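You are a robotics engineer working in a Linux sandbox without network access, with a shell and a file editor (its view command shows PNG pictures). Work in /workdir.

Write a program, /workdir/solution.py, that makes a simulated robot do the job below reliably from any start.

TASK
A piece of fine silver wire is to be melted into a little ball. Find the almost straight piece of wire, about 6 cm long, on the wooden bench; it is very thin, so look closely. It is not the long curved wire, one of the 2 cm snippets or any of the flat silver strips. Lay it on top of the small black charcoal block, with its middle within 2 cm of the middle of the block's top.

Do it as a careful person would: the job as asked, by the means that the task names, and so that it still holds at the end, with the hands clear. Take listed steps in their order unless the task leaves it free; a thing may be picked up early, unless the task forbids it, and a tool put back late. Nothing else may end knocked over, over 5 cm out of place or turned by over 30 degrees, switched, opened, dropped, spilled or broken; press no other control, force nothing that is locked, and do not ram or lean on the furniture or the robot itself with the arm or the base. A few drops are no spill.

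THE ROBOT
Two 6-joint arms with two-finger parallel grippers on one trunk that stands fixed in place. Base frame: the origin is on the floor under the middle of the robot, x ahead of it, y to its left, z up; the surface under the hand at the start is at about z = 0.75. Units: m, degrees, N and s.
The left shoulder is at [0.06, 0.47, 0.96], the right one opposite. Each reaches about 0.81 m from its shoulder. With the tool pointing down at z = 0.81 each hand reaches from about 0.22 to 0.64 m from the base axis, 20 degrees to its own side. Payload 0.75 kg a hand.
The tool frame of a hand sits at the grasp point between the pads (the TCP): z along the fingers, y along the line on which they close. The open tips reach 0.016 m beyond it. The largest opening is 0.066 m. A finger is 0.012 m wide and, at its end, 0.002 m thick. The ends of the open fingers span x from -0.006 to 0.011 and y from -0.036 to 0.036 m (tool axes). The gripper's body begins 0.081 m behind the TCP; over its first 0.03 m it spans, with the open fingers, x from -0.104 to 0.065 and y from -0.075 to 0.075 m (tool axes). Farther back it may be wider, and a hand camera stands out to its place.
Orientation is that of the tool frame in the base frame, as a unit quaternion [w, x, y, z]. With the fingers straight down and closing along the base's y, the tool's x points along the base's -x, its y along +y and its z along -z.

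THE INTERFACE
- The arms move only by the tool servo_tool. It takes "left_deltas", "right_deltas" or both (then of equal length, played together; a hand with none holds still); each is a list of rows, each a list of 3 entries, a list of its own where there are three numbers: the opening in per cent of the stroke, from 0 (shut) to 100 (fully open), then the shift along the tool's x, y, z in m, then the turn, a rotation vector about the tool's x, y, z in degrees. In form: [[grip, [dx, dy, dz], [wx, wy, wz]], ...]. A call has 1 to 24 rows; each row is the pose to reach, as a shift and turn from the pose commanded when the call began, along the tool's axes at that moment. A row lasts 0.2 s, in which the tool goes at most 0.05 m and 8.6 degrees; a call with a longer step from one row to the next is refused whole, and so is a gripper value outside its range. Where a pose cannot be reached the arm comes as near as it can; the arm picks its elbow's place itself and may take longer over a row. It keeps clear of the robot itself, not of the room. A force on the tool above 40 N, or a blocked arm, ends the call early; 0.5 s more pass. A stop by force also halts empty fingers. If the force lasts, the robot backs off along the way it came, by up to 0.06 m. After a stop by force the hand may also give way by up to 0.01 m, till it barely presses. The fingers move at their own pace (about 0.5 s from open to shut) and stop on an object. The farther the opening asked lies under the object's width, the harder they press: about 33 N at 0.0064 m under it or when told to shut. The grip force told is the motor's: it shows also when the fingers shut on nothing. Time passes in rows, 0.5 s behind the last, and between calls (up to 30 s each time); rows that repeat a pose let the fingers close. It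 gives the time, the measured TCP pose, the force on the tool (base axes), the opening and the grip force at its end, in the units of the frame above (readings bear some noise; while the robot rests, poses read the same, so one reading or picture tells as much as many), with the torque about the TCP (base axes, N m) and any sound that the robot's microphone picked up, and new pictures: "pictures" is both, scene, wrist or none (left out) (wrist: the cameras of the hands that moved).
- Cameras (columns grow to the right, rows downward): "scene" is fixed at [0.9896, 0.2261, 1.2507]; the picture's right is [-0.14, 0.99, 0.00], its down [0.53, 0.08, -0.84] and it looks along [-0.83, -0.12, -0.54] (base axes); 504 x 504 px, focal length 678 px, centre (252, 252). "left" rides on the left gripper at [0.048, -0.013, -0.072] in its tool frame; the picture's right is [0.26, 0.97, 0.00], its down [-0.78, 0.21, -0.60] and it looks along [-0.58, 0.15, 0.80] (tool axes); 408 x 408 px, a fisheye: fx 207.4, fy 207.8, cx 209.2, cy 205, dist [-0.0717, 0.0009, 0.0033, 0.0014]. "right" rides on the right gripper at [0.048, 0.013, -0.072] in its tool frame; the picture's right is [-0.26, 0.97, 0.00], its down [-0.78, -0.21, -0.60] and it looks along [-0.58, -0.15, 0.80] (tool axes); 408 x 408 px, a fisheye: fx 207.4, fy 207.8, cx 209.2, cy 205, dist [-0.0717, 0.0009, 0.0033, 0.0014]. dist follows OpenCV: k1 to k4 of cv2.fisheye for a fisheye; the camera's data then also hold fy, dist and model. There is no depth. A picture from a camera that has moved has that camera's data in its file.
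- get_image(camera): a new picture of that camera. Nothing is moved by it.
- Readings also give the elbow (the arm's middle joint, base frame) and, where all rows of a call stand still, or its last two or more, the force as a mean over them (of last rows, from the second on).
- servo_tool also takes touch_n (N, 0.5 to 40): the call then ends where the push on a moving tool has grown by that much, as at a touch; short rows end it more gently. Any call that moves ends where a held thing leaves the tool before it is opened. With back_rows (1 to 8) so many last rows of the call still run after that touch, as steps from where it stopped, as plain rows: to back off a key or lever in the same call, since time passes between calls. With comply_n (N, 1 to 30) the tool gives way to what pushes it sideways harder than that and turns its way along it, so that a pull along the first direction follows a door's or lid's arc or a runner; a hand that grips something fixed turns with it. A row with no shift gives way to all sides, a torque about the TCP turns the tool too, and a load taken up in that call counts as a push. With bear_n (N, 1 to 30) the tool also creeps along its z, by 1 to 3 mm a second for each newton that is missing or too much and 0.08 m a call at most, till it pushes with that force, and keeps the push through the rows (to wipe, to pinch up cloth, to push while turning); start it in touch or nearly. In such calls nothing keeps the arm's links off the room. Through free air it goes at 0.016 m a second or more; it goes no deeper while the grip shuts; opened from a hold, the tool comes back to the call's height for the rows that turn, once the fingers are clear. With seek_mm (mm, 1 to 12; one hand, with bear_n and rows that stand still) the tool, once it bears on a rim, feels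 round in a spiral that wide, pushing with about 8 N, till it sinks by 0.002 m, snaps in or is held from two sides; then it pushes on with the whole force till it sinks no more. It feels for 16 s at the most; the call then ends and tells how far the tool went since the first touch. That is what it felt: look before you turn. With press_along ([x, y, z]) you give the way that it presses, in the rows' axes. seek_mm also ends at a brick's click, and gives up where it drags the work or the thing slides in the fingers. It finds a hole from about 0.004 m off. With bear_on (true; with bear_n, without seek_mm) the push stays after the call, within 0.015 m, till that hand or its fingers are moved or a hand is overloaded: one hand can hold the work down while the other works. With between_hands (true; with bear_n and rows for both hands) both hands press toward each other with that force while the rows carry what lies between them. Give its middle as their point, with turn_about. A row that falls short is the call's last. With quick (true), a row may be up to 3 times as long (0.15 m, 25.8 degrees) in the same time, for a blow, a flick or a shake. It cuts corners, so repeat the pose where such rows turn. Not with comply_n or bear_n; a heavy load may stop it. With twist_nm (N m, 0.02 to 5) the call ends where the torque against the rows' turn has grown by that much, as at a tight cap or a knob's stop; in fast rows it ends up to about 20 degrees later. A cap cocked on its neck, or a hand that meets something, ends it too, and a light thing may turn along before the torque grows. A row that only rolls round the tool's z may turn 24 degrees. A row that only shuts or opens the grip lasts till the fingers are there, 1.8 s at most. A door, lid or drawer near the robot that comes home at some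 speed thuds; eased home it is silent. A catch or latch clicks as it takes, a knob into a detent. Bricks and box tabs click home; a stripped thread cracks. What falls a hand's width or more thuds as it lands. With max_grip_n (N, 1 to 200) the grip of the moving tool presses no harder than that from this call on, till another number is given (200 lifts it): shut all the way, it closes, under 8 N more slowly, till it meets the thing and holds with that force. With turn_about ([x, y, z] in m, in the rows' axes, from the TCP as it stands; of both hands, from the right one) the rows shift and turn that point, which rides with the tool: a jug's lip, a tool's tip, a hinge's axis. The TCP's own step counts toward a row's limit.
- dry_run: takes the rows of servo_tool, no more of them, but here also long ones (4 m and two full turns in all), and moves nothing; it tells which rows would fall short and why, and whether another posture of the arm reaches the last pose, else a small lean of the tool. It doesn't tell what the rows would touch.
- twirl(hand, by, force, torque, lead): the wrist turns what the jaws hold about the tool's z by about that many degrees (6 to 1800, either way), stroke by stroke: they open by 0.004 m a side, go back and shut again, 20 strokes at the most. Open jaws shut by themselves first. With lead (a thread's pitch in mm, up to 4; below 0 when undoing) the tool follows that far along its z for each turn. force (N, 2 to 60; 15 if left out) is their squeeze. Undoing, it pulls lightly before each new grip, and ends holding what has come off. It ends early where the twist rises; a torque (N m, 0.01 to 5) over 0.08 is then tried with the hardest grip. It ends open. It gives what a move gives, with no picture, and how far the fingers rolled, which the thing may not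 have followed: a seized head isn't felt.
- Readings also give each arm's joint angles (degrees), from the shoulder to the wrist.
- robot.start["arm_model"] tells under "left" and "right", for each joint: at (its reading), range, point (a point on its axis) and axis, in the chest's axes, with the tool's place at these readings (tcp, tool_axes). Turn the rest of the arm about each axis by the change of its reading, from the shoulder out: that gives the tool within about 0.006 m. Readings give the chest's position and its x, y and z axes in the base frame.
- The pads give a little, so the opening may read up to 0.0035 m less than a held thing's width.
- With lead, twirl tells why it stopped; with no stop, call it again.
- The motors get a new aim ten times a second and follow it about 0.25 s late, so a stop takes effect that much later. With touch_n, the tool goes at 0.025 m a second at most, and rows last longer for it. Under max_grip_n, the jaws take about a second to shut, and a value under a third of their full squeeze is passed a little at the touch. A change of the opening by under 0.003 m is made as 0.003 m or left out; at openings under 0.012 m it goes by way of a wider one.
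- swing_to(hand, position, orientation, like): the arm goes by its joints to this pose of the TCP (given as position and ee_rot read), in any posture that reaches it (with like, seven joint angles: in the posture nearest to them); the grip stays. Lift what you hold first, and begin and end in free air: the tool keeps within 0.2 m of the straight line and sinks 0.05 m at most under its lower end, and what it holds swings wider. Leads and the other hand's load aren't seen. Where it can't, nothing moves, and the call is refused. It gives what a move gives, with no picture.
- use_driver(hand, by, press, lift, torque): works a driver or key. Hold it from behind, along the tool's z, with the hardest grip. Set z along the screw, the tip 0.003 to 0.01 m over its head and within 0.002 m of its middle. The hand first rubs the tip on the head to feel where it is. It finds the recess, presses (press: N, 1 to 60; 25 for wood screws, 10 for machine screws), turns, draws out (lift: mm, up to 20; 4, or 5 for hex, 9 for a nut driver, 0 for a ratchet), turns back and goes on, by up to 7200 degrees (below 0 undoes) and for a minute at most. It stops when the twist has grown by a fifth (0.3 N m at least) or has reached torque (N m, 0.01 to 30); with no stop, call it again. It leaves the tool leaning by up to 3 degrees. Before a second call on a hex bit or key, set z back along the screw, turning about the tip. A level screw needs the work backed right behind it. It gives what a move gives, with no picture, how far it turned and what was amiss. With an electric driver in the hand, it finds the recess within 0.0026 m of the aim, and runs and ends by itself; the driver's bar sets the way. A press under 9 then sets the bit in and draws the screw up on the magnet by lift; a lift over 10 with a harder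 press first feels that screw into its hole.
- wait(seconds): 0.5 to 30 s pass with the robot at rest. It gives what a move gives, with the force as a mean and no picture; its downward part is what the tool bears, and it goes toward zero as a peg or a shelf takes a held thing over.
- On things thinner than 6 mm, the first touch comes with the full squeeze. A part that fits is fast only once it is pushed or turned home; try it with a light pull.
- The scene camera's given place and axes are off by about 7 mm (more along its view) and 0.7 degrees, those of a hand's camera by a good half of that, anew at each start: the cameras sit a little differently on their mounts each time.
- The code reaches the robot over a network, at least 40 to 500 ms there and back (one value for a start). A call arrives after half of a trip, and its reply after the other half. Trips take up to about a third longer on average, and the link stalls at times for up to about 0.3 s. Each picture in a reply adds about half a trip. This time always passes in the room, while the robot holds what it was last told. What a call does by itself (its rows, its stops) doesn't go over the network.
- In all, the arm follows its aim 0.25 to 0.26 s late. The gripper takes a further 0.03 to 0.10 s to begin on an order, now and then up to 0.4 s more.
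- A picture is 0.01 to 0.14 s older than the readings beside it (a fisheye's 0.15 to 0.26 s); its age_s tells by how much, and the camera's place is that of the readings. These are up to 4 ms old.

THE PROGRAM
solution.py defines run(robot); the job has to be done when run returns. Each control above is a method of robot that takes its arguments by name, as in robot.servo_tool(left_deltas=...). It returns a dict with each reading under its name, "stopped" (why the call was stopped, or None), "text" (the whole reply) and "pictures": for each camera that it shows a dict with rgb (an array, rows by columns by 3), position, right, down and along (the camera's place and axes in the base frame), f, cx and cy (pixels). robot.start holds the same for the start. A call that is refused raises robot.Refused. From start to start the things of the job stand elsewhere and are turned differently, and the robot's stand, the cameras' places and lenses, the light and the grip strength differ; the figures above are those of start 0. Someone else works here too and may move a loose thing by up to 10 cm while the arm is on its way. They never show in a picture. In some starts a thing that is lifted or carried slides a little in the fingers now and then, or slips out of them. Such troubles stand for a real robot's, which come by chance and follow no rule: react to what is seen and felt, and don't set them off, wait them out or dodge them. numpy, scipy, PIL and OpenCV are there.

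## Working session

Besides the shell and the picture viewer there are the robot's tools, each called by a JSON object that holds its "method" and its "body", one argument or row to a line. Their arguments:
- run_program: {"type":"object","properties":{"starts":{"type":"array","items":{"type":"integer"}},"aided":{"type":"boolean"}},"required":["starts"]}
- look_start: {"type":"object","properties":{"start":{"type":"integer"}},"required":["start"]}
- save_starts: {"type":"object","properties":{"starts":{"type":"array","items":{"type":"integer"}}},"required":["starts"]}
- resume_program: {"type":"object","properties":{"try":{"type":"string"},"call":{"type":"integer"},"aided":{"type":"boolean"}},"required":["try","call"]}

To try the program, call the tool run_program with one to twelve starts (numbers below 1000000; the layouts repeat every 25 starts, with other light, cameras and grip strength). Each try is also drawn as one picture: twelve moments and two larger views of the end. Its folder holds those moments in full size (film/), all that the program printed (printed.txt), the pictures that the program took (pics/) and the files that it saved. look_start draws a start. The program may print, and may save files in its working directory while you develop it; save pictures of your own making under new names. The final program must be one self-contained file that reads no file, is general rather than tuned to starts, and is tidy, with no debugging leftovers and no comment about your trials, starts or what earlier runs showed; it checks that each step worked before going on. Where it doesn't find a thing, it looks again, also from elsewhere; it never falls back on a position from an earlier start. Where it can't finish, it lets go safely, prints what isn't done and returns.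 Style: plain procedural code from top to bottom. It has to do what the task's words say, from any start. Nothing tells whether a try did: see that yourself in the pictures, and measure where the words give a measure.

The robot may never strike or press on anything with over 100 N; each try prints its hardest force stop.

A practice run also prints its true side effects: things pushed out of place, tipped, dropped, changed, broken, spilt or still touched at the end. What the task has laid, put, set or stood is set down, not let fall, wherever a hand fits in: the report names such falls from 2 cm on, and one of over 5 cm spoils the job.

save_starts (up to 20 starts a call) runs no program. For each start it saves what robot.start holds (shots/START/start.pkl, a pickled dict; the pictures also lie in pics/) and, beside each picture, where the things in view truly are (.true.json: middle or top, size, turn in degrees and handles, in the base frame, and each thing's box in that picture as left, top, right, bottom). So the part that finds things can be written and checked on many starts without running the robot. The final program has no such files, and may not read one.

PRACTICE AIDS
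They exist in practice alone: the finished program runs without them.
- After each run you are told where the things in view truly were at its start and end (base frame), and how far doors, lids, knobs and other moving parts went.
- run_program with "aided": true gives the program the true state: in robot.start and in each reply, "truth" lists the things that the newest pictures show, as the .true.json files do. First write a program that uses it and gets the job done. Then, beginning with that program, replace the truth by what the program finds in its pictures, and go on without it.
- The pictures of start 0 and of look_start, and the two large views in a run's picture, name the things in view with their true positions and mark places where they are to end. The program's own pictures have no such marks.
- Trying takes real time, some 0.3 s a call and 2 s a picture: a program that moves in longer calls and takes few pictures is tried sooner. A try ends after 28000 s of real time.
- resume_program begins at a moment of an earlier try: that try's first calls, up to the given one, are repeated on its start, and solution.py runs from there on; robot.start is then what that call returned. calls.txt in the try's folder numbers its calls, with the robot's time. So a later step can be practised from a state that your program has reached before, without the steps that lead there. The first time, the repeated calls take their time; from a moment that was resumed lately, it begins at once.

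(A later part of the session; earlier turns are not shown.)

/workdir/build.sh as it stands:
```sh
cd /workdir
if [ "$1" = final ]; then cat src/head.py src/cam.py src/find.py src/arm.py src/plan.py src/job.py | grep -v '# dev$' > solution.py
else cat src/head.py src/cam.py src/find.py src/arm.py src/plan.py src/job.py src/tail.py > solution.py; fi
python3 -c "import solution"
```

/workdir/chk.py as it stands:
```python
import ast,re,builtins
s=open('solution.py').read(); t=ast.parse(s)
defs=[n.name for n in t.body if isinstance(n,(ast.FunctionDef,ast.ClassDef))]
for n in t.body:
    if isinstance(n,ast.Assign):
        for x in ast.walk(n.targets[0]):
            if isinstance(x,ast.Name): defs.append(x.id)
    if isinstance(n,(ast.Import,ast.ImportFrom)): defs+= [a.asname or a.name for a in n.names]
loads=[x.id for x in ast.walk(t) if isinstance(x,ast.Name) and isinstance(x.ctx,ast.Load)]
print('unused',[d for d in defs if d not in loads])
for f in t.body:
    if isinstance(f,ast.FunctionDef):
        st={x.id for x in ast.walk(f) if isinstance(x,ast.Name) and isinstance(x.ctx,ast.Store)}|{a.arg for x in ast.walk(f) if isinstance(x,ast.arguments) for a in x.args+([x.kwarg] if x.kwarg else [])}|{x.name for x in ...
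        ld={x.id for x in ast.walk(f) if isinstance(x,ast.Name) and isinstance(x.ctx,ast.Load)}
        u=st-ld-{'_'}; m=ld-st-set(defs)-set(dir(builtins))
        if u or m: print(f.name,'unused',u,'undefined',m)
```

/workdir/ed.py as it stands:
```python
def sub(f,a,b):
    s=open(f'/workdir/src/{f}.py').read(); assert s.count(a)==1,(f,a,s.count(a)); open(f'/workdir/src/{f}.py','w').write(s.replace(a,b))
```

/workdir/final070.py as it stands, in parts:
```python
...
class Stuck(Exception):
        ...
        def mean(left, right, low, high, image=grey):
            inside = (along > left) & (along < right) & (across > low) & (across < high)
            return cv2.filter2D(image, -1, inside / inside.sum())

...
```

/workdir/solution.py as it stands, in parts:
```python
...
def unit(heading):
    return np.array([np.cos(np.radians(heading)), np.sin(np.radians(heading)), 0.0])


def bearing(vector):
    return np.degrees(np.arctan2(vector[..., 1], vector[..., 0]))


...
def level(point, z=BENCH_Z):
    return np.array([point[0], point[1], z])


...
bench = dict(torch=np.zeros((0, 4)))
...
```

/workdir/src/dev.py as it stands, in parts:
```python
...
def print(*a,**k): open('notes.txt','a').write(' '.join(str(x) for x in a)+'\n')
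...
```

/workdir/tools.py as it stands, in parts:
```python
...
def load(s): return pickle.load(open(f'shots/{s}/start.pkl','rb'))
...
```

```bash
cd /workdir; grep -v 'block free' runs/072_start322/notes.txt | cut -c1-140 | head -70
```

```text
tips [-1.   3.9 18.1] 0.1
survey 8 block [467, 133, 750] -40 0.42 torch 18 [[597, 30]] [595, 83] edge 257
guesses 0.87[520, 212] 0.53[387, 333] 0.27[492, 329] 0.25[654, -3]
  look [521, 209] -67 1 score 0.81 miss [3, 0] 1 truth ([514, 208, 750], -90.0, 0)
  look [521, 209] -66 1 score 0.82 miss [1, 0] 1 truth ([514, 208, 750], -90.0, 0)
stroke grip 52 tool 24 lean 1 r 0.534 w 0.535 q 50 land True [0, 1, 2] to [529, 195] -82 strain 0.0 sag [-1, 1]
  look [526, 202] -86 1 score 0.79 miss [-5, -2] -10 truth ([520, 200, 750], -108.0, 0)
stroke grip 52 tool 4 lean 0 r 0.542 w 0.544 q 52 land True [1, 0, 2] to [529, 156] -98 strain 0.2 sag [-1, 0]
  look [531, 160] -104 1 score 0.72 miss [-4, 1] -8 truth ([525, 156, 750], -126.0, 0)
stroke grip 52 tool 167 lean 2 r 0.567 w 0.560 q 56 land True [0, 3, 2] to [527, 124] -105 strain 4.1 sag [0, 1]
  look [532, 127] -114 1 score 0.77 miss [-3, 3] -9 truth ([526, 123, 750], -136.0, 0)
  look [531, 125] -113 1 score 0.52 miss [2, 0] 1 truth ([526, 123, 750], -136.0, 0)
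  look2 [532, 126] -113 1 score 0.58 miss [1, 0] 1 truth ([526, 123, 750], -136.0, 0)
stroke grip 0 tool 2 lean 17 r 0.590 w 0.553 q 55 land True [1, 3, 2] to [518, 97] -113 strain 4.4 sag [0, 1]
  look [526, 108] -113 1 score 0.26 miss [-13, 2] 1 truth ([516, 95, 750], -134.0, 0)
  look2 [526, 108] -113 1 score 0.26 miss [-13, 2] 1 truth ([516, 95, 750], -134.0, 0)
  look22 [520, 94] -107 1 score 0.26 miss [1, 2] 7 truth ([516, 95, 750], -134.0, 0)
  look [521, 97] -110 1 score 0.39 miss [-2, 2] 3 truth ([516, 95, 750], -134.0, 0)
  look2 [522, 97] -110 1 score 0.42 miss [-2, 2] 3 truth ([516, 95, 750], -134.0, 0)
survey 8 block [467, 133, 750] -40 0.42 torch 18 [[597, 30]] [595, 83] edge 257
guesses 0.76[521, 97] 0.60[532, 126] 0.51[387, 325] 0.33[380, -12]
  look [520, 94] 70 -1 score 0.53 miss [-3, 0] 0 truth ([516, 95, 750], -134.0, 0)
  look2 [520, 94] 70 -1 score 0.53 miss [-3, 0] 0 truth ([516, 95, 750], -134.0, 0)
  look [525, 106] -112 1 score 0.32 miss [21, 2] 2 truth ([516, 95, 750], -134.0, 0)
  look2 [525, 105] -111 1 score 0.34 miss [22, 2] 2 truth ([516, 95, 750], -134.0, 0)
  look22 [525, 105] -111 1 score 0.34 miss [22, 2] 2 truth ([516, 95, 750], -134.0, 0)
STOPPED 210 stopped in row 7 (left hand): the force on the tool passed its limit a
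  look [521, 98] 70 -1 score 0.48 miss [4, 0] 0 truth ([516, 95, 750], -134.0, 0)
stroke grip 0 tool -175 lean 9 r 0.591 w 0.566 q 58 land True [-1, -1, 3] to [508, 70] 70 strain 3.9 sag [-1, 1]
  look [502, 60] 57 1 score 0.44 miss [-6, 1] -13 truth ([498, 68, 750], -96.0, 180)
  look2 [507, 68] 59 1 score 0.60 miss [3, -1] -10 truth ([498, 68, 750], -96.0, 180)
  look [508, 70] 60 1 score 0.68 miss [2, 0] 1 truth ([498, 68, 750], -96.0, 180)
stroke grip 0 tool -55 lean 17 r 0.603 w 0.585 q 64 land True [0, -1, 2] to [489, 43] 60 strain 5.7 sag [-1, 1]
STOPPED 245 stopped in row 7 (left hand): the force on the tool passed its limit a
STOPPED 247 stopped in row 4 (left hand): the force on the tool passed its limit a
STOPPED 249 stopped in row 6 (left hand): the force on the tool passed its limit a
STOPPED 250 stopped in row 7 (left hand): the force on the tool passed its limit a
  look [496, 56] 74 1 score 0.51 miss [14, 1] 14 truth ([486, 56, 750], -83.0, 180)
  look2 [496, 56] 73 1 score 0.76 miss [15, 2] 13 truth ([486, 56, 750], -83.0, 180)
  look [494, 49] 72 1 score 0.43 miss [-8, 0] -2 truth ([486, 56, 750], -83.0, 180)
  look2 [496, 57] 73 1 score 0.67 miss [1, 0] 0 truth ([486, 56, 750], -83.0, 180)
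stroke grip 52 tool 163 lean 12 r 0.612 w 0.570 q 59 land True [-2, -2, 2] to [477, 63] 73 strain 1.5 sag [0, -1]
  look [491, 59] 58 1 score 0.77 miss [1, -11] -15 truth ([481, 58, 750], -98.0, 180)
  look [491, 59] 58 1 score 0.73 miss [-1, 0] -1 truth ([481, 58, 750], -98.0, 180)
stroke grip 0 tool -57 lean 9 r 0.600 w 0.583 q 63 land True [0, -2, 2] to [471, 31] 58 strain 4.7 sag [-1, -1]
  look [479, 46] 62 1 score 0.78 miss [14, 0] 4 truth ([470, 46, 750], -93.0, 180)
  look [480, 47] 63 1 score 0.74 miss [1, 0] 1 truth ([470, 46, 750], -93.0, 180)
stroke grip 0 tool 178 lean 8 r 0.594 w 0.572 q 59 land True [1, -2, 2] to [465, 25] 63 strain 4.8 sag [-1, -1]
  look [467, 25] 62 1 score 0.79 miss [1, 0] -1 truth ([456, 23, 750], -96.0, 180)
stroke grip 52 tool -29 lean 15 r 0.620 w 0.567 q 58 land True [-2, -1, 3] to [449, 35] 62 strain 1.0 sag [-1, -1]
  look [459, 28] 64 1 score 0.70 miss [-4, -7] 1 truth ([449, 27, 750], -93.0, 180)
  look [459, 27] 63 1 score 0.79 miss [0, 0] -1 truth ([449, 27, 750], -93.0, 180)
stroke grip 52 tool -27 lean 12 r 0.611 w 0.570 q 59 land True [0, -1, 3] to [447, 34] 63 strain 0.7 sag [-1, -1]
  look [453, 31] 66 1 score 0.82 miss [1, -5] 3 truth ([443, 30, 750], -91.0, 180)
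STOPPED 353 stopped in row 4 (left hand): the force on the tool passed its limit a
  look [453, 31] 66 1 score 0.90 miss [0, 0] 0 truth ([443, 30, 750], -91.0, 180)
stroke grip 52 tool 156 lean 2 r 0.591 w 0.584 q 63 land True [0, -2, 2] to [454, 54] 68 strain 4.0 sag [-1, 0]
  look [456, 54] 67 1 score 0.86 miss [-1, 0] -1 truth ([447, 54, 750], -89.0, 180)
stroke grip 52 tool 157 lean 0 r 0.573 w 0.573 q 60 land True [1, 0, 2] to [450, 64] 68 strain 1.9 sag [-1, -1]
  look [452, 67] 68 1 score 0.80 miss [2, 0] 0 truth ([443, 66, 750], -89.0, 180)
  look [452, 66] 68 1 score 0.67 miss [-1, 0] -1 truth ([443, 66, 750], -89.0, 180)
stroke grip 52 tool -23 lean 2 r 0.569 w 0.564 q 57 land True [0, -2, 2] to [442, 66] 67 strain 1.6 sag [-1, 0]
  look [440, 63] 69 1 score 0.74 miss [1, -1] 3 truth ([430, 63, 750], -87.0, 180)
stroke grip 52 tool -21 lean 0 r 0.563 w 0.562 q 57 land True [-1, -1, 2] to [433, 60] 52 strain 0.0 sag [-1, 0]
  look [435, 68] 59 1 score 0.71 miss [3, 2] 6 truth ([426, 67, 750], -99.0, 180)
stroke grip 52 tool -31 lean 0 r 0.555 w 0.555 q 55 land True [2, -1, 2] to [423, 58] 35 strain 0.0 sag [-1, 0]
  look [422, 56] 38 1 score 0.74 miss [3, 2] 1 truth ([413, 56, 750], -118.0, 180)
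stroke grip 52 tool -52 lean 1 r 0.557 w 0.554 q 55 land True [0, -2, 2] to [380, 37] 21 strain 0.0 sag [-1, 0]
  look [379, 38] 22 1 score 0.87 miss [1, 1] -2 truth ([370, 38, 750], -134.0, 180)
stroke grip 52 tool -67 lean 0 r 0.544 w 0.542 q 52 land True [0, -1, 1] to [352, 36] 0 strain 0.0 sag [-1, 0]
```

```bash
cd /workdir; cat > t76.py <<'EOF'
import glob,re,numpy as np,json,os
from scipy.spatial.transform import Rotation
rows=[]
for f in sorted(glob.glob('runs/06[789]_start*/notes.txt')+glob.glob('runs/072_start*/notes.txt')):
    L=[l for l in open(f) if l.startswith('laid')]
    if not L: continue
    m=re.search(r'laid.*\(\[(-?\d+), (-?\d+), (-?\d+)\].*\) \[(-?\d+), (-?\d+)',L[0]); g=np.array([float(x) for x in m.groups()])
    j=json.load(open(sorted(glob.glob(os.path.dirname(f)+'/pics/*_left.json'))[-1]))
    C=np.array([j['right'],j['down'],j['along']]).T; M=np.array([[.26,.97,0],[-.78,.21,-.6],[-.58,.15,.8]]).T
    R=C@np.linalg.inv(M); z=R[:2,2]; x=R[:2,0]/np.linalg.norm(R[:2,0]); y=np.array([-x[1],x[0]])
    e=g[:2]-g[3:5]; rows.append((f.split('/')[1],e,z,x,y))
E=np.concatenate([r[1] for r in rows])
for name,cols in (('z',lambda r:[r[2]]),('z x',lambda r:[r[2],r[3]]),('roll,x,y',lambda r:[(r[2]@r[4])*r[4],r[3],r[4]]),('z,x,y',lambda r:[r[2],r[3],r[4]])):
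    A=np.concatenate([np.array(cols(r)).T for r in rows]); k=np.linalg.lstsq(A,E,rcond=None)[0]; res=np.linalg.norm((E-A@k).reshape(-1,2),axis=1)
    print(name,np.round(k,1),'rms %.1f'%np.sqrt((res**2).mean()),np.round(np.sort(res)[-6:]))
e0=np.linalg.norm(E.reshape(-1,2),axis=1); print(len(rows),'none rms %.1f'%np.sqrt((e0**2).mean()),np.round(np.sort(e0)[-6:]))
EOF
python3 t76.py; python3 - <<'EOF'
import pickle,numpy as np,sys
sys.path.insert(0,'/workdir')
L=pickle.load(open('/workdir/runs/072_start322/log.pkl','rb'))
for i,r in enumerate(L):
    if r.get('stopped'): print(i,r['stopped'][:200],r['left_position'],r['left_contact_force'],r['left_joint angles'])
EOF
```

```text
z [8.9] rms 5.1 [ 7.  7.  7.  8.  9. 17.]
z x [12.5  2.7] rms 4.7 [ 5.  5.  6.  7.  7. 16.]
roll,x,y [12.8 -1.1  0.7] rms 4.6 [ 6.  6.  6.  7.  7. 15.]
z,x,y [12.5  2.7  0.7] rms 4.6 [ 6.  6.  6.  7.  7. 16.]
41 none rms 6.6 [10. 10. 11. 11. 11. 14.]
210 stopped in row 7 (left hand): the force on the tool passed its limit at 40 N (the readings are from after the stop); the commanded pose is now the measured one [0.5198, 0.1235, 0.9434] [8.3, -6.3, 3.0] [35.1, 51.4, 0.0, 30.6, 5.7, 95.9, -99.8]
245 stopped in row 7 (left hand): the force on the tool passed its limit at 40 N (the readings are from after the stop); the commanded pose is now the measured one [0.4906, 0.0539, 0.7727] [-4.1, 5.6, 1.6] [49.3, 67.1, 0.0, 33.9, -16.4, 78.8, 0.5]
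247 stopped in row 4 (left hand): the force on the tool passed its limit at 40 N (the readings are from after the stop); the commanded pose is now the measured one [0.4882, 0.0561, 0.7749] [-4.6, 5.3, 0.5] [49.0, 65.9, 0.0, 35.8, -15.1, 78.4, -5.6]
249 stopped in row 6 (left hand): the force on the tool passed its limit at 40 N (the readings are from after the stop); the commanded pose is now the measured one [0.4865, 0.0536, 0.808] [-3.4, 4.5, -1.6] [48.4, 62.2, 0.0, 36.3, -12.5, 80.4, -24.4]
250 stopped in row 7 (left hand): the force on the tool passed its limit at 40 N (the readings are from after the stop); the commanded pose is now the measured one [0.4873, 0.0551, 0.8179] [-4.3, 5.5, 1.2] [46.8, 60.0, 0.0, 38.1, -8.1, 79.5, -51.8]
353 stopped in row 4 (left hand): the force on the tool passed its limit at 40 N (the readings are from after the stop); the commanded pose is now the measured one [0.4501, 0.0291, 0.7967] [-2.9, 3.8, -0.8] [48.8, 62.9, 0.0, 36.1, -0.8, 81.4, 18.2]
```

```bash
cd /workdir; cat > e74.py <<'EOF'
from ed import sub
sub('job', """    tip = level(bench['block']['at'] - axes @ held['middle'], height)
""", """    across = unit(bearing(axes[:, 0]) + 90)
    slip = 0.012 * (axes[:, 2] @ across) * across  # let go, the wire runs down the lower finger
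    tip = level(bench['block']['at'] - axes @ held['middle'] - slip, height)
""")
EOF
python3 e74.py; sh build.sh final; python3 chk.py; awk 'length>120 {print FNR": "$0}' solution.py; grep -n 'note(\|LOG\|pickle\|truth\|# dev\|open(' solution.py; grep -n "def laying_tip" -A 10 solution.py; rm -rf src_bak073; cp -r src src_bak073; cp solution.py final073.py
```

```text
unused ['run']
1356:def laying_tip(held, axes):
1357-    """Where the fingertips put the wire's middle on the block's; a little aside if the torch is that close."""
1358-    height = BENCH_Z + BLOCK[2] + 0.002 + 0.006 * np.abs(axes[2, :2]).sum()
1359-    across = unit(bearing(axes[:, 0]) + 90)
1360-    slip = 0.012 * (axes[:, 2] @ across) * across  # let go, the wire runs down the lower finger
1361-    tip = level(bench['block']['at'] - axes @ held['middle'] - slip, height)
1362-    shy = np.clip(0.01 - torch_gap(tip, axes), 0, 0.006)
1363-    return tip + shy * unit(bearing(tip - bench['torch'][:, :3].mean(0))) if shy else tip
1364-
1365-
1366-def laying_pose(held):
```

{"method": "run_program", "body": {
  "starts": [412,413,414,415,416,417,418,419,420,421,422,423]
}}

```text
start 412: the program ran to its end; ended at 336 s after 186 calls; force stops 0; side effects: none; picture: runs/073_start412/film.png
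truly, at the start (base frame, m): short silver wire middle [0.406, 0.024, 0.751], turned -89.0 degrees; charcoal block middle [0.457, 0.107, 0.76], turned -120.0 degrees; third hand jaw middle [0.58, 0.389, 0.826], turned to -0.0 degrees (shut 0.0, open 10.0); third hand arm middle [0.59, 0.351, 0.818], turned to 0.0 degrees (shut -25.0, open 50.0); third hand swivel middle [0.61, 0.321, 0.818], turned to 0.0 degrees (shut -80.0, open 80.0); brass tweezers arm middle [0.439, 0.277, 0.755], turned to -0.0 degrees (shut 0.0, open 4.0); brass tweezers middle [0.44, 0.271, 0.755], turned 46.0 degrees; short silver offcut middle [0.394, 0.278, 0.75], turned -90.0 degrees; long silver offcut middle [0.38, 0.281, 0.75], turned -90.0 degrees; silver star plate middle [0.487, 0.226, 0.75], turned -90.0 degrees; soldering pick middle [0.434, 0.227, 0.754], turned 43.0 degrees; purple stone middle [0.466, 0.192, 0.752], turned -90.0 degrees; silver star plate middle [0.464, 0.193, 0.75], turned -90.0 degrees; third hand stand middle [0.611, 0.322, 0.781], turned -90.0 degrees; silver bezel strip middle [0.328, 0.254, 0.751], turned -90.0 degrees; first silver bezel strip bend middle [0.336, 0.236, 0.75], turned to 0.0 degrees (shut 0.0, open 80.0)
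truly, at the end (base frame, m): short silver wire middle [0.449, 0.109, 0.771], turned 36.0 degrees; charcoal block middle [0.457, 0.107, 0.76], turned -120.0 degrees; torch igniter button middle [0.585, -0.025, 0.897], slid to -0.0 (shut 0.0, open 0.005); second long silver wire bend middle [0.414, 0.074, 0.75], turned to -0.0 degrees (shut 0.0, open 80.0); first long silver wire bend middle [0.419, 0.109, 0.75], turned to -0.0 degrees (shut 0.0, open 80.0); torch gas knob middle [0.585, -0.05, 0.875], turned to 0.0 degrees (shut 0.0, open 120.0); thin silver offcut middle [0.447, 0.136, 0.75], turned -90.0 degrees; long silver wire middle [0.406, 0.142, 0.75], turned -94.0 degrees; silver star plate middle [0.47, 0.165, 0.75], turned -90.0 degrees; butane blowtorch middle [0.585, -0.009, 0.821], turned -90.0 degrees; purple stone middle [0.466, 0.192, 0.752], turned -90.0 degrees; silver star plate middle [0.464, 0.193, 0.75], turned -90.0 degrees; soldering pick middle [0.434, 0.227, 0.754], turned 43.0 degrees; fourth silver bezel strip bend middle [0.358, 0.191, 0.752], turned to 0.0 degrees (shut 0.0, open 80.0); third silver bezel strip bend middle [0.352, 0.204, 0.751], turned to 0.0 degrees (shut 0.0, open 80.0); second silver bezel strip bend middle [0.345, 0.22, 0.75], turned to 0.0 degrees (shut 0.0, open 80.0)
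truly, parts that move: third hand jaw turns from 0 (shut) to 10 (open) degrees: -0 at the start, -0 to -0 on the way, -0 at the end; third hand arm turns from -25 (shut) to 50 (open) degrees: 0 at the start, 0 to 0 on the way, 0 at the end; third hand swivel turns from -80 (shut) to 80 (open) degrees: 0 at the start, 0 to 0 on the way, 0 at the end; brass tweezers arm turns from 0 (shut) to 4 (open) degrees: -0 at the start, -0 to -0 on the way, -0 at the end; first silver bezel strip bend turns from 0 (shut) to 80 (open) degrees: 0 at the start, 0 to 0 on the way, 0 at the end; torch igniter button slides from 0 (shut) to 5 (open) mm: -0 at the start, -0 to -0 on the way, -0 at the end; torch gas knob turns from 0 (shut) to 120 (open) degrees: 0 at the start, 0 to 0 on the way, 0 at the end; first long silver wire bend turns from 0 (shut) to 80 (open) degrees: -0 at the start, -0 to -0 on the way, -0 at the end
Done: the wire lies on the charcoal block.

start 413: the program ran to its end; ended at 310 s after 163 calls; force stops 0; side effects: none; picture: runs/073_start413/film.png
truly, at the start (base frame, m): short silver wire middle [0.422, 0.091, 0.75], turned -90.0 degrees; charcoal block middle [0.629, 0.174, 0.76], turned -11.0 degrees; third hand jaw middle [0.63, 0.389, 0.826], turned to -0.0 degrees (shut 0.0, open 10.0); third hand arm middle [0.64, 0.351, 0.818], turned to 0.0 degrees (shut -25.0, open 50.0); brass tweezers arm middle [0.489, 0.277, 0.755], turned to -0.0 degrees (shut 0.0, open 4.0); short silver offcut middle [0.444, 0.278, 0.75], turned -90.0 degrees; brass tweezers middle [0.49, 0.271, 0.755], turned 46.0 degrees; long silver offcut middle [0.43, 0.281, 0.75], turned -90.0 degrees; soldering block middle [0.459, 0.506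, 0.786], turned -69.0 degrees; third hand swivel middle [0.66, 0.321, 0.818], turned to 0.0 degrees (shut -80.0, open 80.0); soldering board middle [0.501, 0.515, 0.771], turned -90.0 degrees; soldering pick middle [0.484, 0.227, 0.754], turned 43.0 degrees; silver bezel strip middle [0.378, 0.254, 0.751], turned -90.0 degrees; silver star plate middle [0.537, 0.226, 0.75], turned -90.0 degrees; first silver bezel strip bend middle [0.386, 0.236, 0.75], turned to 0.0 degrees (shut 0.0, open 80.0); second silver bezel strip bend middle [0.395, 0.219, 0.75], turned to 0.0 degrees (shut 0.0, open 80.0)
truly, at the end (base frame, m): short silver wire middle [0.628, 0.177, 0.77], turned -128.0 degrees; charcoal block middle [0.629, 0.174, 0.76], turned -11.0 degrees; third hand swivel middle [0.66, 0.321, 0.818], turned to 0.0 degrees (shut -80.0, open 80.0); lilac case lid middle [0.778, 0.146, 0.822], turned to -0.0 degrees (shut 0.0, open 105.0); third hand arm middle [0.64, 0.351, 0.818], turned to 0.0 degrees (shut -25.0, open 50.0); torch igniter button middle [0.635, -0.025, 0.897], slid to -0.0 (shut 0.0, open 0.005); steel heat shield middle [0.762, 0.295, 0.785], turned -90.0 degrees; lilac case middle [0.779, 0.146, 0.784], turned -90.0 degrees; third hand stand middle [0.661, 0.322, 0.781], turned -90.0 degrees; silver star plate middle [0.537, 0.226, 0.75], turned -90.0 degrees; silver star plate middle [0.52, 0.165, 0.75], turned -90.0 degrees; silver star plate middle [0.514, 0.193, 0.75], turned -90.0 degrees; torch gas knob middle [0.635, -0.05, 0.875], turned to 0.0 degrees (shut 0.0, open 120.0); butane blowtorch middle [0.635, -0.009, 0.821], turned -90.0 degrees; thin silver offcut middle [0.497, 0.136, 0.75], turned -90.0 degrees; brass tweezers arm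 middle [0.489, 0.277, 0.755], turned to -0.0 degrees (shut 0.0, open 4.0)
truly, parts that move: third hand jaw turns from 0 (shut) to 10 (open) degrees: -0 at the start, -0 to -0 on the way, -0 at the end; third hand arm turns from -25 (shut) to 50 (open) degrees: 0 at the start, 0 to 0 on the way, 0 at the end; brass tweezers arm turns from 0 (shut) to 4 (open) degrees: -0 at the start, -0 to -0 on the way, -0 at the end; third hand swivel turns from -80 (shut) to 80 (open) degrees: 0 at the start, 0 to 0 on the way, 0 at the end; first silver bezel strip bend turns from 0 (shut) to 80 (open) degrees: 0 at the start, 0 to 0 on the way, 0 at the end; second silver bezel strip bend turns from 0 (shut) to 80 (open) degrees: 0 at the start, 0 to 0 on the way, 0 at the end; torch igniter button slides from 0 (shut) to 5 (open) mm: -0 at the start, -0 to -0 on the way, -0 at the end; fourth silver bezel strip bend turns from 0 (shut) to 80 (open) degrees: 0 at the start, 0 to 0 on the way, 0 at the end
Done: the wire lies on the charcoal block.

start 414: the program ran to its end; ended at 291 s after 163 calls; force stops 0; side effects: none; picture: runs/073_start414/film.png
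truly, at the start (base frame, m): short silver wire middle [0.356, 0.11, 0.75], turned -90.0 degrees; charcoal block middle [0.557, 0.162, 0.76], turned -11.0 degrees; torch igniter button middle [0.585, -0.075, 0.897], slid to -0.0 (shut 0.0, open 0.005); torch gas knob middle [0.585, -0.1, 0.875], turned to 0.0 degrees (shut 0.0, open 120.0); soldering block middle [0.409, 0.456, 0.786], turned -69.0 degrees; thin silver offcut middle [0.447, 0.086, 0.75], turned -90.0 degrees; butane blowtorch middle [0.585, -0.059, 0.821], turned -90.0 degrees; fourth silver bezel strip bend middle [0.358, 0.141, 0.752], turned to 0.0 degrees (shut 0.0, open 80.0); long silver offcut middle [0.38, 0.231, 0.75], turned -90.0 degrees; soldering board middle [0.451, 0.465, 0.771], turned -90.0 degrees; short silver offcut middle [0.394, 0.228, 0.75], turned -90.0 degrees; third silver bezel strip bend middle [0.352, 0.154, 0.751], turned to 0.0 degrees (shut 0.0, open 80.0); silver bezel strip middle [0.328, 0.204, 0.751], turned -90.0 degrees; silver star plate middle [0.47, 0.115, 0.75], turned -90.0 degrees; third hand jaw middle [0.58, 0.339, 0.826], turned to -0.0 degrees (shut 0.0, open 10.0); clear pot middle [0.332, 0.543, 0.789], turned -90.0 degrees
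truly, at the end (base frame, m): short silver wire middle [0.554, 0.159, 0.77], turned 162.0 degrees; charcoal block middle [0.555, 0.163, 0.76], turned -11.0 degrees; third hand swivel middle [0.61, 0.271, 0.818], turned to 0.0 degrees (shut -80.0, open 80.0); third hand arm middle [0.59, 0.301, 0.818], turned to 0.0 degrees (shut -25.0, open 50.0); lilac case lid middle [0.728, 0.096, 0.822], turned to -0.0 degrees (shut 0.0, open 105.0); third hand jaw middle [0.58, 0.339, 0.826], turned to -0.0 degrees (shut 0.0, open 10.0); third hand stand middle [0.611, 0.272, 0.781], turned -90.0 degrees; silver star plate middle [0.487, 0.176, 0.75], turned -90.0 degrees; steel heat shield middle [0.712, 0.245, 0.785], turned -90.0 degrees; lilac case middle [0.729, 0.096, 0.784], turned -90.0 degrees; silver star plate middle [0.464, 0.143, 0.75], turned -90.0 degrees; silver star plate middle [0.47, 0.115, 0.75], turned -90.0 degrees; brass tweezers arm middle [0.439, 0.227, 0.755], turned to -0.0 degrees (shut 0.0, open 4.0); brass tweezers middle [0.44, 0.221, 0.755], turned 46.0 degrees; thin silver offcut middle [0.447, 0.086, 0.75], turned -90.0 degrees; soldering pick middle [0.434, 0.177, 0.754], turned 43.0 degrees
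truly, parts that move: torch igniter button slides from 0 (shut) to 5 (open) mm: -0 at the start, -0 to -0 on the way, -0 at the end; torch gas knob turns from 0 (shut) to 120 (open) degrees: 0 at the start, 0 to 0 on the way, 0 at the end; fourth silver bezel strip bend turns from 0 (shut) to 80 (open) degrees: 0 at the start, 0 to 0 on the way, 0 at the end; third silver bezel strip bend turns from 0 (shut) to 80 (open) degrees: 0 at the start, 0 to 0 on the way, 0 at the end; third hand jaw turns from 0 (shut) to 10 (open) degrees: -0 at the start, -0 to -0 on the way, -0 at the end; brass tweezers arm turns from 0 (shut) to 4 (open) degrees: -0 at the start, -0 to -0 on the way, -0 at the end; first silver bezel strip bend turns from 0 (shut) to 80 (open) degrees: 0 at the start, 0 to 0 on the way, 0 at the end; third hand arm turns from -25 (shut) to 50 (open) degrees: 0 at the start, 0 to 0 on the way, 0 at the end
Done: the wire lies on the charcoal block.

start 415: the program ran to its end; ended at 399 s after 223 calls; force stops 0; side effects: none; picture: runs/073_start415/film.png
truly, at the start (base frame, m): charcoal block middle [0.486, 0.152, 0.76], turned -33.0 degrees; brass tweezers arm middle [0.439, 0.327, 0.755], turned to -0.0 degrees (shut 0.0, open 4.0); brass tweezers middle [0.44, 0.321, 0.755], turned 46.0 degrees; torch igniter button middle [0.585, 0.025, 0.897], slid to -0.0 (shut 0.0, open 0.005); short silver offcut middle [0.394, 0.328, 0.75], turned -90.0 degrees; long silver offcut middle [0.38, 0.331, 0.75], turned -90.0 degrees; torch gas knob middle [0.585, 0.0, 0.875], turned to 0.0 degrees (shut 0.0, open 120.0); soldering pick middle [0.434, 0.277, 0.754], turned 43.0 degrees; third hand jaw middle [0.58, 0.439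, 0.826], turned to -0.0 degrees (shut 0.0, open 10.0); third hand arm middle [0.59, 0.401, 0.818], turned to 0.0 degrees (shut -25.0, open 50.0); silver bezel strip middle [0.328, 0.304, 0.751], turned -90.0 degrees; first silver bezel strip bend middle [0.336, 0.286, 0.75], turned to 0.0 degrees (shut 0.0, open 80.0); second silver bezel strip bend middle [0.345, 0.27, 0.75], turned to 0.0 degrees (shut 0.0, open 80.0); third hand swivel middle [0.61, 0.371, 0.818], turned to 0.0 degrees (shut -80.0, open 80.0); silver star plate middle [0.486, 0.276, 0.75], turned -90.0 degrees; third silver bezel strip bend middle [0.352, 0.254, 0.751], turned to 0.0 degrees (shut 0.0, open 80.0)
truly, at the end (base frame, m): short silver wire middle [0.49, 0.148, 0.77], turned 132.0 degrees; charcoal block middle [0.486, 0.152, 0.76], turned -33.0 degrees; torch igniter button middle [0.585, 0.025, 0.897], slid to -0.0 (shut 0.0, open 0.005); torch gas knob middle [0.585, 0.0, 0.875], turned to 0.0 degrees (shut 0.0, open 120.0); butane blowtorch middle [0.585, 0.041, 0.821], turned -90.0 degrees; red stone middle [0.475, 0.214, 0.752], turned -60.0 degrees; thin silver offcut middle [0.447, 0.186, 0.75], turned -90.0 degrees; white stone middle [0.47, 0.213, 0.751], turned -90.0 degrees; silver star plate middle [0.47, 0.215, 0.75], turned -90.0 degrees; blue stone middle [0.468, 0.215, 0.751], turned -90.0 degrees; opal stone middle [0.468, 0.237, 0.751], turned -90.0 degrees; purple stone middle [0.466, 0.243, 0.752], turned -90.0 degrees; silver star plate middle [0.464, 0.244, 0.75], turned -90.0 degrees; opal stone middle [0.468, 0.248, 0.751], turned -90.0 degrees; green stone middle [0.467, 0.251, 0.751], turned -90.0 degrees; white stone middle [0.49, 0.269, 0.751], turned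 -90.0 degrees
truly, parts that move: brass tweezers arm turns from 0 (shut) to 4 (open) degrees: -0 at the start, -0 to -0 on the way, -0 at the end; torch igniter button slides from 0 (shut) to 5 (open) mm: -0 at the start, -0 to -0 on the way, -0 at the end; torch gas knob turns from 0 (shut) to 120 (open) degrees: 0 at the start, 0 to 0 on the way, 0 at the end; third hand jaw turns from 0 (shut) to 10 (open) degrees: -0 at the start, -0 to -0 on the way, -0 at the end; third hand arm turns from -25 (shut) to 50 (open) degrees: 0 at the start, 0 to 0 on the way, 0 at the end; first silver bezel strip bend turns from 0 (shut) to 80 (open) degrees: 0 at the start, 0 to 0 on the way, 0 at the end; second silver bezel strip bend turns from 0 (shut) to 80 (open) degrees: 0 at the start, 0 to 0 on the way, 0 at the end; third hand swivel turns from -80 (shut) to 80 (open) degrees: 0 at the start, 0 to 0 on the way, 0 at the end
Done: the wire lies on the charcoal block.

start 416: the program ran to its end; ended at 322 s after 192 calls; force stops 0; side effects: none; picture: runs/073_start416/film.png
truly, at the start (base frame, m): short silver wire middle [0.296, 0.211, 0.75], turned -90.0 degrees; charcoal block middle [0.511, 0.17, 0.76], turned -50.0 degrees; third hand jaw middle [0.58, 0.439, 0.826], turned to -0.0 degrees (shut 0.0, open 10.0); third hand arm middle [0.59, 0.401, 0.818], turned to 0.0 degrees (shut -25.0, open 50.0); brass tweezers arm middle [0.439, 0.327, 0.755], turned to -0.0 degrees (shut 0.0, open 4.0); brass tweezers middle [0.44, 0.321, 0.755], turned 46.0 degrees; short silver offcut middle [0.394, 0.328, 0.75], turned -90.0 degrees; long silver offcut middle [0.38, 0.331, 0.75], turned -90.0 degrees; soldering block middle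 [0.408, 0.556, 0.786], turned -69.0 degrees; soldering pick middle [0.434, 0.277, 0.754], turned 43.0 degrees; silver bezel strip middle [0.328, 0.304, 0.751], turned -90.0 degrees; silver star plate middle [0.486, 0.276, 0.75], turned -90.0 degrees; first silver bezel strip bend middle [0.336, 0.286, 0.75], turned to 0.0 degrees (shut 0.0, open 80.0); second silver bezel strip bend middle [0.345, 0.27, 0.75], turned to 0.0 degrees (shut 0.0, open 80.0); soldering board middle [0.451, 0.565, 0.771], turned -90.0 degrees; third silver bezel strip bend middle [0.352, 0.254, 0.751], turned to 0.0 degrees (shut 0.0, open 80.0)
truly, at the end (base frame, m): short silver wire middle [0.517, 0.173, 0.77], turned 156.0 degrees; charcoal block middle [0.511, 0.17, 0.76], turned -50.0 degrees; butane blowtorch middle [0.585, 0.041, 0.821], turned -90.0 degrees; red stone middle [0.475, 0.214, 0.752], turned -60.0 degrees; white stone middle [0.47, 0.213, 0.751], turned -90.0 degrees; silver star plate middle [0.47, 0.215, 0.75], turned -90.0 degrees; blue stone middle [0.468, 0.215, 0.751], turned -90.0 degrees; thin silver offcut middle [0.447, 0.186, 0.75], turned -90.0 degrees; opal stone middle [0.468, 0.237, 0.751], turned -90.0 degrees; purple stone middle [0.466, 0.243, 0.752], turned -90.0 degrees; silver star plate middle [0.464, 0.244, 0.75], turned -90.0 degrees; white stone middle [0.49, 0.269, 0.751], turned -90.0 degrees; lilac case lid middle [0.728, 0.197, 0.822], turned to -0.0 degrees (shut 0.0, open 105.0); pink stone middle [0.489, 0.275, 0.752], turned -90.0 degrees; silver star plate middle [0.486, 0.276, 0.75], turned -90.0 degrees; soldering pick middle [0.434, 0.277, 0.754], turned 43.0 degrees
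truly, parts that move: third hand jaw turns from 0 (shut) to 10 (open) degrees: -0 at the start, -0 to -0 on the way, -0 at the end; third hand arm turns from -25 (shut) to 50 (open) degrees: 0 at the start, 0 to 0 on the way, 0 at the end; brass tweezers arm turns from 0 (shut) to 4 (open) degrees: -0 at the start, -0 to -0 on the way, -0 at the end; first silver bezel strip bend turns from 0 (shut) to 80 (open) degrees: 0 at the start, 0 to 0 on the way, 0 at the end; second silver bezel strip bend turns from 0 (shut) to 80 (open) degrees: 0 at the start, 0 to 0 on the way, 0 at the end; third silver bezel strip bend turns from 0 (shut) to 80 (open) degrees: 0 at the start, 0 to 0 on the way, 0 at the end; torch igniter button slides from 0 (shut) to 5 (open) mm: -0 at the start, -0 to -0 on the way, -0 at the end; torch gas knob turns from 0 (shut) to 120 (open) degrees: 0 at the start, 0 to 0 on the way, 0 at the end
Done: the wire lies on the charcoal block.

start 417: the program ran to its end; ended at 327 s after 193 calls; force stops 0; side effects: none; picture: runs/073_start417/film.png
truly, at the start (base frame, m): charcoal block middle [0.614, 0.194, 0.76], turned 53.0 degrees; torch igniter button middle [0.585, -0.025, 0.897], slid to -0.0 (shut 0.0, open 0.005); torch gas knob middle [0.585, -0.05, 0.875], turned to 0.0 degrees (shut 0.0, open 120.0); steel bench block middle [0.35, -0.25, 0.76], turned -86.0 degrees; narrow silver ring middle [0.515, -0.13, 0.756], turned -90.0 degrees; third hand jaw middle [0.58, 0.389, 0.826], turned to -0.0 degrees (shut 0.0, open 10.0); blackened silver ring middle [0.51, -0.162, 0.757], turned -90.0 degrees; third hand arm middle [0.59, 0.351, 0.818], turned to 0.0 degrees (shut -25.0, open 50.0); brass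 tweezers arm middle [0.439, 0.277, 0.755], turned to -0.0 degrees (shut 0.0, open 4.0); short silver offcut middle [0.394, 0.278, 0.75], turned -90.0 degrees; long silver offcut middle [0.38, 0.281, 0.75], turned -90.0 degrees; brass tweezers middle [0.44, 0.271, 0.755], turned 46.0 degrees; butane blowtorch middle [0.585, -0.009, 0.821], turned -90.0 degrees; silver bezel strip middle [0.328, 0.254, 0.751], turned -90.0 degrees; soldering block middle [0.409, 0.506, 0.786], turned -69.0 degrees; soldering pick middle [0.434, 0.227, 0.754], turned 43.0 degrees
truly, at the end (base frame, m): short silver wire middle [0.612, 0.194, 0.77], turned -146.0 degrees; charcoal block middle [0.614, 0.194, 0.76], turned 53.0 degrees; third hand arm middle [0.59, 0.351, 0.818], turned to 0.0 degrees (shut -25.0, open 50.0); lilac case lid middle [0.728, 0.146, 0.822], turned to -0.0 degrees (shut 0.0, open 105.0); steel heat shield middle [0.712, 0.295, 0.785], turned -90.0 degrees; lilac case middle [0.729, 0.146, 0.784], turned -90.0 degrees; white stone middle [0.49, 0.23, 0.751], turned -90.0 degrees; pink stone middle [0.489, 0.225, 0.752], turned -90.0 degrees; white stone middle [0.49, 0.219, 0.751], turned -90.0 degrees; silver star plate middle [0.487, 0.226, 0.75], turned -90.0 degrees; torch igniter button middle [0.585, -0.025, 0.897], slid to -0.0 (shut 0.0, open 0.005); silver star plate middle [0.464, 0.193, 0.75], turned -90.0 degrees; brass tweezers arm middle [0.439, 0.277, 0.755], turned to -0.0 degrees (shut 0.0, open 4.0); brass tweezers middle [0.44, 0.271, 0.755], turned 46.0 degrees; quench bowl middle [0.695, 0.425, 0.773], turned -90.0 degrees; soldering pick middle [0.434, 0.227, 0.754], turned 43.0 degrees
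truly, parts that move: torch igniter button slides from 0 (shut) to 5 (open) mm: -0 at the start, -0 to -0 on the way, -0 at the end; torch gas knob turns from 0 (shut) to 120 (open) degrees: 0 at the start, 0 to 0 on the way, 0 at the end; third hand jaw turns from 0 (shut) to 10 (open) degrees: -0 at the start, -0 to -0 on the way, -0 at the end; third hand arm turns from -25 (shut) to 50 (open) degrees: 0 at the start, 0 to 0 on the way, 0 at the end; brass tweezers arm turns from 0 (shut) to 4 (open) degrees: -0 at the start, -0 to -0 on the way, -0 at the end; first silver bezel strip bend turns from 0 (shut) to 80 (open) degrees: 0 at the start, 0 to 0 on the way, 0 at the end; second silver bezel strip bend turns from 0 (shut) to 80 (open) degrees: 0 at the start, 0 to 0 on the way, 0 at the end; third silver bezel strip bend turns from 0 (shut) to 80 (open) degrees: 0 at the start, 0 to 0 on the way, 0 at the end
Done: the wire lies on the charcoal block.

start 418: the program ran to its end; ended at 329 s after 179 calls; force stops 3, the hardest at 40 N; side effects: none; picture: runs/073_start418/film.png
truly, at the start (base frame, m): short silver wire middle [0.448, 0.058, 0.75], turned -90.0 degrees; charcoal block middle [0.62, 0.153, 0.76], turned -93.0 degrees; brass tweezers arm middle [0.439, 0.327, 0.755], turned to -0.0 degrees (shut 0.0, open 4.0); brass tweezers middle [0.44, 0.321, 0.755], turned 46.0 degrees; third hand arm middle [0.59, 0.401, 0.818], turned to 0.0 degrees (shut -25.0, open 50.0); soldering pick middle [0.434, 0.277, 0.754], turned 43.0 degrees; third hand swivel middle [0.61, 0.371, 0.818], turned to 0.0 degrees (shut -80.0, open 80.0); short silver offcut middle [0.394, 0.328, 0.75], turned -90.0 degrees; silver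 star plate middle [0.487, 0.276, 0.75], turned -90.0 degrees; third hand jaw middle [0.58, 0.439, 0.826], turned to -0.0 degrees (shut 0.0, open 10.0); long silver offcut middle [0.38, 0.331, 0.75], turned -90.0 degrees; steel bench block middle [0.35, -0.2, 0.76], turned -86.0 degrees; silver star plate middle [0.464, 0.243, 0.75], turned -90.0 degrees; silver star plate middle [0.47, 0.215, 0.75], turned -90.0 degrees; second silver bezel strip bend middle [0.345, 0.27, 0.75], turned to 0.0 degrees (shut 0.0, open 80.0); third silver bezel strip bend middle [0.352, 0.254, 0.751], turned to 0.0 degrees (shut 0.0, open 80.0)
truly, at the end (base frame, m): short silver wire middle [0.62, 0.158, 0.77], turned 87.0 degrees; charcoal block middle [0.62, 0.153, 0.76], turned -93.0 degrees; torch igniter button middle [0.585, 0.025, 0.897], slid to -0.0 (shut 0.0, open 0.005); torch gas knob middle [0.585, 0.0, 0.875], turned to 0.0 degrees (shut 0.0, open 120.0); butane blowtorch middle [0.585, 0.041, 0.821], turned -90.0 degrees; lilac case lid middle [0.728, 0.196, 0.822], turned to -0.0 degrees (shut 0.0, open 105.0); lilac case middle [0.729, 0.196, 0.784], turned -90.0 degrees; silver star plate middle [0.47, 0.215, 0.75], turned -90.0 degrees; silver star plate middle [0.464, 0.243, 0.75], turned -90.0 degrees; third hand swivel middle [0.61, 0.371, 0.818], turned to 0.0 degrees (shut -80.0, open 80.0); silver star plate middle [0.487, 0.276, 0.75], turned -90.0 degrees; second long silver wire bend middle [0.415, 0.129, 0.75], turned to -0.0 degrees (shut 0.0, open 80.0); steel heat shield middle [0.712, 0.345, 0.785], turned -90.0 degrees; wide silver ring middle [0.56, -0.08, 0.76], turned -90.0 degrees; third long silver wire bend middle [0.394, 0.1, 0.75], turned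 to -0.0 degrees (shut 0.0, open 80.0); third hand arm middle [0.59, 0.401, 0.818], turned to 0.0 degrees (shut -25.0, open 50.0)
truly, parts that move: brass tweezers arm turns from 0 (shut) to 4 (open) degrees: -0 at the start, -0 to -0 on the way, -0 at the end; third hand arm turns from -25 (shut) to 50 (open) degrees: 0 at the start, 0 to 0 on the way, 0 at the end; third hand swivel turns from -80 (shut) to 80 (open) degrees: 0 at the start, 0 to 0 on the way, 0 at the end; third hand jaw turns from 0 (shut) to 10 (open) degrees: -0 at the start, -0 to -0 on the way, -0 at the end; second silver bezel strip bend turns from 0 (shut) to 80 (open) degrees: 0 at the start, 0 to 0 on the way, 0 at the end; third silver bezel strip bend turns from 0 (shut) to 80 (open) degrees: 0 at the start, 0 to 0 on the way, 0 at the end; first silver bezel strip bend turns from 0 (shut) to 80 (open) degrees: 0 at the start, 0 to 0 on the way, 0 at the end; torch igniter button slides from 0 (shut) to 5 (open) mm: -0 at the start, -0 to -0 on the way, -0 at the end
Done: the wire lies on the charcoal block.

start 419: the program ran to its end; ended at 236 s after 134 calls; force stops 0; side effects: none; picture: runs/073_start419/film.png
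truly, at the start (base frame, m): short silver wire middle [0.387, 0.058, 0.75], turned -90.0 degrees; charcoal block middle [0.534, 0.103, 0.76], turned -106.0 degrees; brass tweezers middle [0.49, 0.271, 0.755], turned 46.0 degrees; brass tweezers arm middle [0.489, 0.277, 0.755], turned to -0.0 degrees (shut 0.0, open 4.0); soldering pick middle [0.484, 0.227, 0.754], turned 43.0 degrees; short silver offcut middle [0.444, 0.278, 0.75], turned -90.0 degrees; long silver offcut middle [0.43, 0.281, 0.75], turned -90.0 degrees; second silver bezel strip bend middle [0.395, 0.219, 0.75], turned to 0.0 degrees (shut 0.0, open 80.0); first silver bezel strip bend middle [0.386, 0.236, 0.75], turned to 0.0 degrees (shut 0.0, open 80.0); third silver bezel strip bend middle [0.402, 0.204, 0.751], turned to 0.0 degrees (shut 0.0, open 80.0); fourth silver bezel strip bend middle [0.408, 0.191, 0.752], turned to 0.0 degrees (shut 0.0, open 80.0); silver bezel strip middle [0.378, 0.254, 0.751], turned -90.0 degrees; silver star plate middle [0.514, 0.193, 0.75], turned -90.0 degrees; silver star plate middle [0.537, 0.226, 0.75], turned -90.0 degrees; silver star plate middle [0.52, 0.165, 0.75], turned -90.0 degrees; thin silver offcut middle [0.497, 0.136, 0.75], turned -90.0 degrees
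truly, at the end (base frame, m): short silver wire middle [0.531, 0.103, 0.77], turned 53.0 degrees; charcoal block middle [0.534, 0.103, 0.76], turned -106.0 degrees; torch igniter button middle [0.635, -0.025, 0.897], slid to -0.0 (shut 0.0, open 0.005); torch gas knob middle [0.635, -0.05, 0.875], turned to 0.0 degrees (shut 0.0, open 120.0); butane blowtorch middle [0.635, -0.009, 0.821], turned -90.0 degrees; second long silver wire bend middle [0.465, 0.079, 0.75], turned to -0.0 degrees (shut 0.0, open 80.0); thin silver offcut middle [0.497, 0.136, 0.75], turned -90.0 degrees; first long silver wire bend middle [0.468, 0.114, 0.75], turned to -0.0 degrees (shut 0.0, open 80.0); red stone middle [0.525, 0.164, 0.752], turned -60.0 degrees; white stone middle [0.52, 0.163, 0.751], turned -90.0 degrees; blue stone middle [0.519, 0.165, 0.751], turned -90.0 degrees; silver star plate middle [0.52, 0.165, 0.75], turned -90.0 degrees; long silver wire middle [0.453, 0.146, 0.75], turned -90.0 degrees; silver star plate middle [0.514, 0.193, 0.75], turned -90.0 degrees; soldering pick middle [0.484, 0.227, 0.754], turned 43.0 degrees; silver star plate middle [0.537, 0.226, 0.75], turned -90.0 degrees
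truly, parts that move: brass tweezers arm turns from 0 (shut) to 4 (open) degrees: -0 at the start, -0 to -0 on the way, -0 at the end; second silver bezel strip bend turns from 0 (shut) to 80 (open) degrees: 0 at the start, 0 to 0 on the way, 0 at the end; first silver bezel strip bend turns from 0 (shut) to 80 (open) degrees: 0 at the start, 0 to 0 on the way, 0 at the end; third silver bezel strip bend turns from 0 (shut) to 80 (open) degrees: 0 at the start, 0 to 0 on the way, 0 at the end; fourth silver bezel strip bend turns from 0 (shut) to 80 (open) degrees: 0 at the start, 0 to 0 on the way, 0 at the end; torch igniter button slides from 0 (shut) to 5 (open) mm: -0 at the start, -0 to -0 on the way, -0 at the end; torch gas knob turns from 0 (shut) to 120 (open) degrees: 0 at the start, 0 to 0 on the way, 0 at the end; third hand swivel turns from -80 (shut) to 80 (open) degrees: 0 at the start, 0 to 0 on the way, 0 at the end
Done: the wire lies on the charcoal block.

start 420: the program ran to its end; ended at 437 s after 240 calls; force stops 0; side effects: none; picture: runs/073_start420/film.png
truly, at the start (base frame, m): charcoal block middle [0.558, 0.109, 0.76], turned -81.0 degrees; fourth silver bezel strip bend middle [0.358, 0.191, 0.752], turned to 0.0 degrees (shut 0.0, open 80.0); third silver bezel strip bend middle [0.352, 0.204, 0.751], turned to 0.0 degrees (shut 0.0, open 80.0); soldering pick middle [0.434, 0.227, 0.754], turned 43.0 degrees; second silver bezel strip bend middle [0.345, 0.22, 0.75], turned to 0.0 degrees (shut 0.0, open 80.0); first silver bezel strip bend middle [0.336, 0.236, 0.75], turned to 0.0 degrees (shut 0.0, open 80.0); brass tweezers middle [0.44, 0.271, 0.755], turned 46.0 degrees; silver bezel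 strip middle [0.328, 0.254, 0.751], turned -90.0 degrees; thin silver offcut middle [0.447, 0.136, 0.75], turned -90.0 degrees; purple stone middle [0.466, 0.192, 0.752], turned -90.0 degrees; silver star plate middle [0.464, 0.193, 0.75], turned -90.0 degrees; short silver offcut middle [0.394, 0.278, 0.75], turned -90.0 degrees; silver star plate middle [0.47, 0.165, 0.75], turned -90.0 degrees; long silver offcut middle [0.38, 0.281, 0.75], turned -90.0 degrees; brass tweezers arm middle [0.439, 0.277, 0.755], turned to -0.0 degrees (shut 0.0, open 4.0); silver star plate middle [0.487, 0.226, 0.75], turned -90.0 degrees
truly, at the end (base frame, m): short silver wire middle [0.559, 0.108, 0.77], turned -109.0 degrees; charcoal block middle [0.558, 0.109, 0.76], turned -81.0 degrees; torch igniter button middle [0.585, -0.025, 0.897], slid to -0.0 (shut 0.0, open 0.005); torch gas knob middle [0.585, -0.05, 0.875], turned to 0.0 degrees (shut 0.0, open 120.0); butane blowtorch middle [0.585, -0.009, 0.821], turned -90.0 degrees; lilac case lid middle [0.728, 0.146, 0.822], turned to -0.0 degrees (shut 0.0, open 105.0); silver star plate middle [0.47, 0.165, 0.75], turned -90.0 degrees; thin silver offcut middle [0.447, 0.136, 0.75], turned -90.0 degrees; purple stone middle [0.466, 0.192, 0.752], turned -90.0 degrees; silver star plate middle [0.464, 0.193, 0.75], turned -90.0 degrees; lilac case middle [0.729, 0.146, 0.784], turned -90.0 degrees; silver star plate middle [0.487, 0.226, 0.75], turned -90.0 degrees; soldering pick middle [0.434, 0.227, 0.754], turned 43.0 degrees; wide silver ring middle [0.56, -0.13, 0.76], turned -90.0 degrees; narrow silver ring middle [0.515, -0.13, 0.756], turned -90.0 degrees; brass tweezers middle [0.44, 0.271, 0.755], turned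 46.0 degrees
truly, parts that move: fourth silver bezel strip bend turns from 0 (shut) to 80 (open) degrees: 0 at the start, 0 to 0 on the way, 0 at the end; third silver bezel strip bend turns from 0 (shut) to 80 (open) degrees: 0 at the start, 0 to 0 on the way, 0 at the end; second silver bezel strip bend turns from 0 (shut) to 80 (open) degrees: 0 at the start, 0 to 0 on the way, 0 at the end; first silver bezel strip bend turns from 0 (shut) to 80 (open) degrees: 0 at the start, 0 to 0 on the way, 0 at the end; brass tweezers arm turns from 0 (shut) to 4 (open) degrees: -0 at the start, -0 to -0 on the way, -0 at the end; torch igniter button slides from 0 (shut) to 5 (open) mm: -0 at the start, -0 to -0 on the way, -0 at the end; torch gas knob turns from 0 (shut) to 120 (open) degrees: 0 at the start, 0 to 0 on the way, 0 at the end; lilac case lid turns from 0 (shut) to 105 (open) degrees: -0 at the start, -0 to -0 on the way, -0 at the end
Done: the wire lies on the charcoal block.

start 421: the program ran to its end; ended at 1140 s after 614 calls; force stops 0; side effects: none; picture: runs/073_start421/film.png
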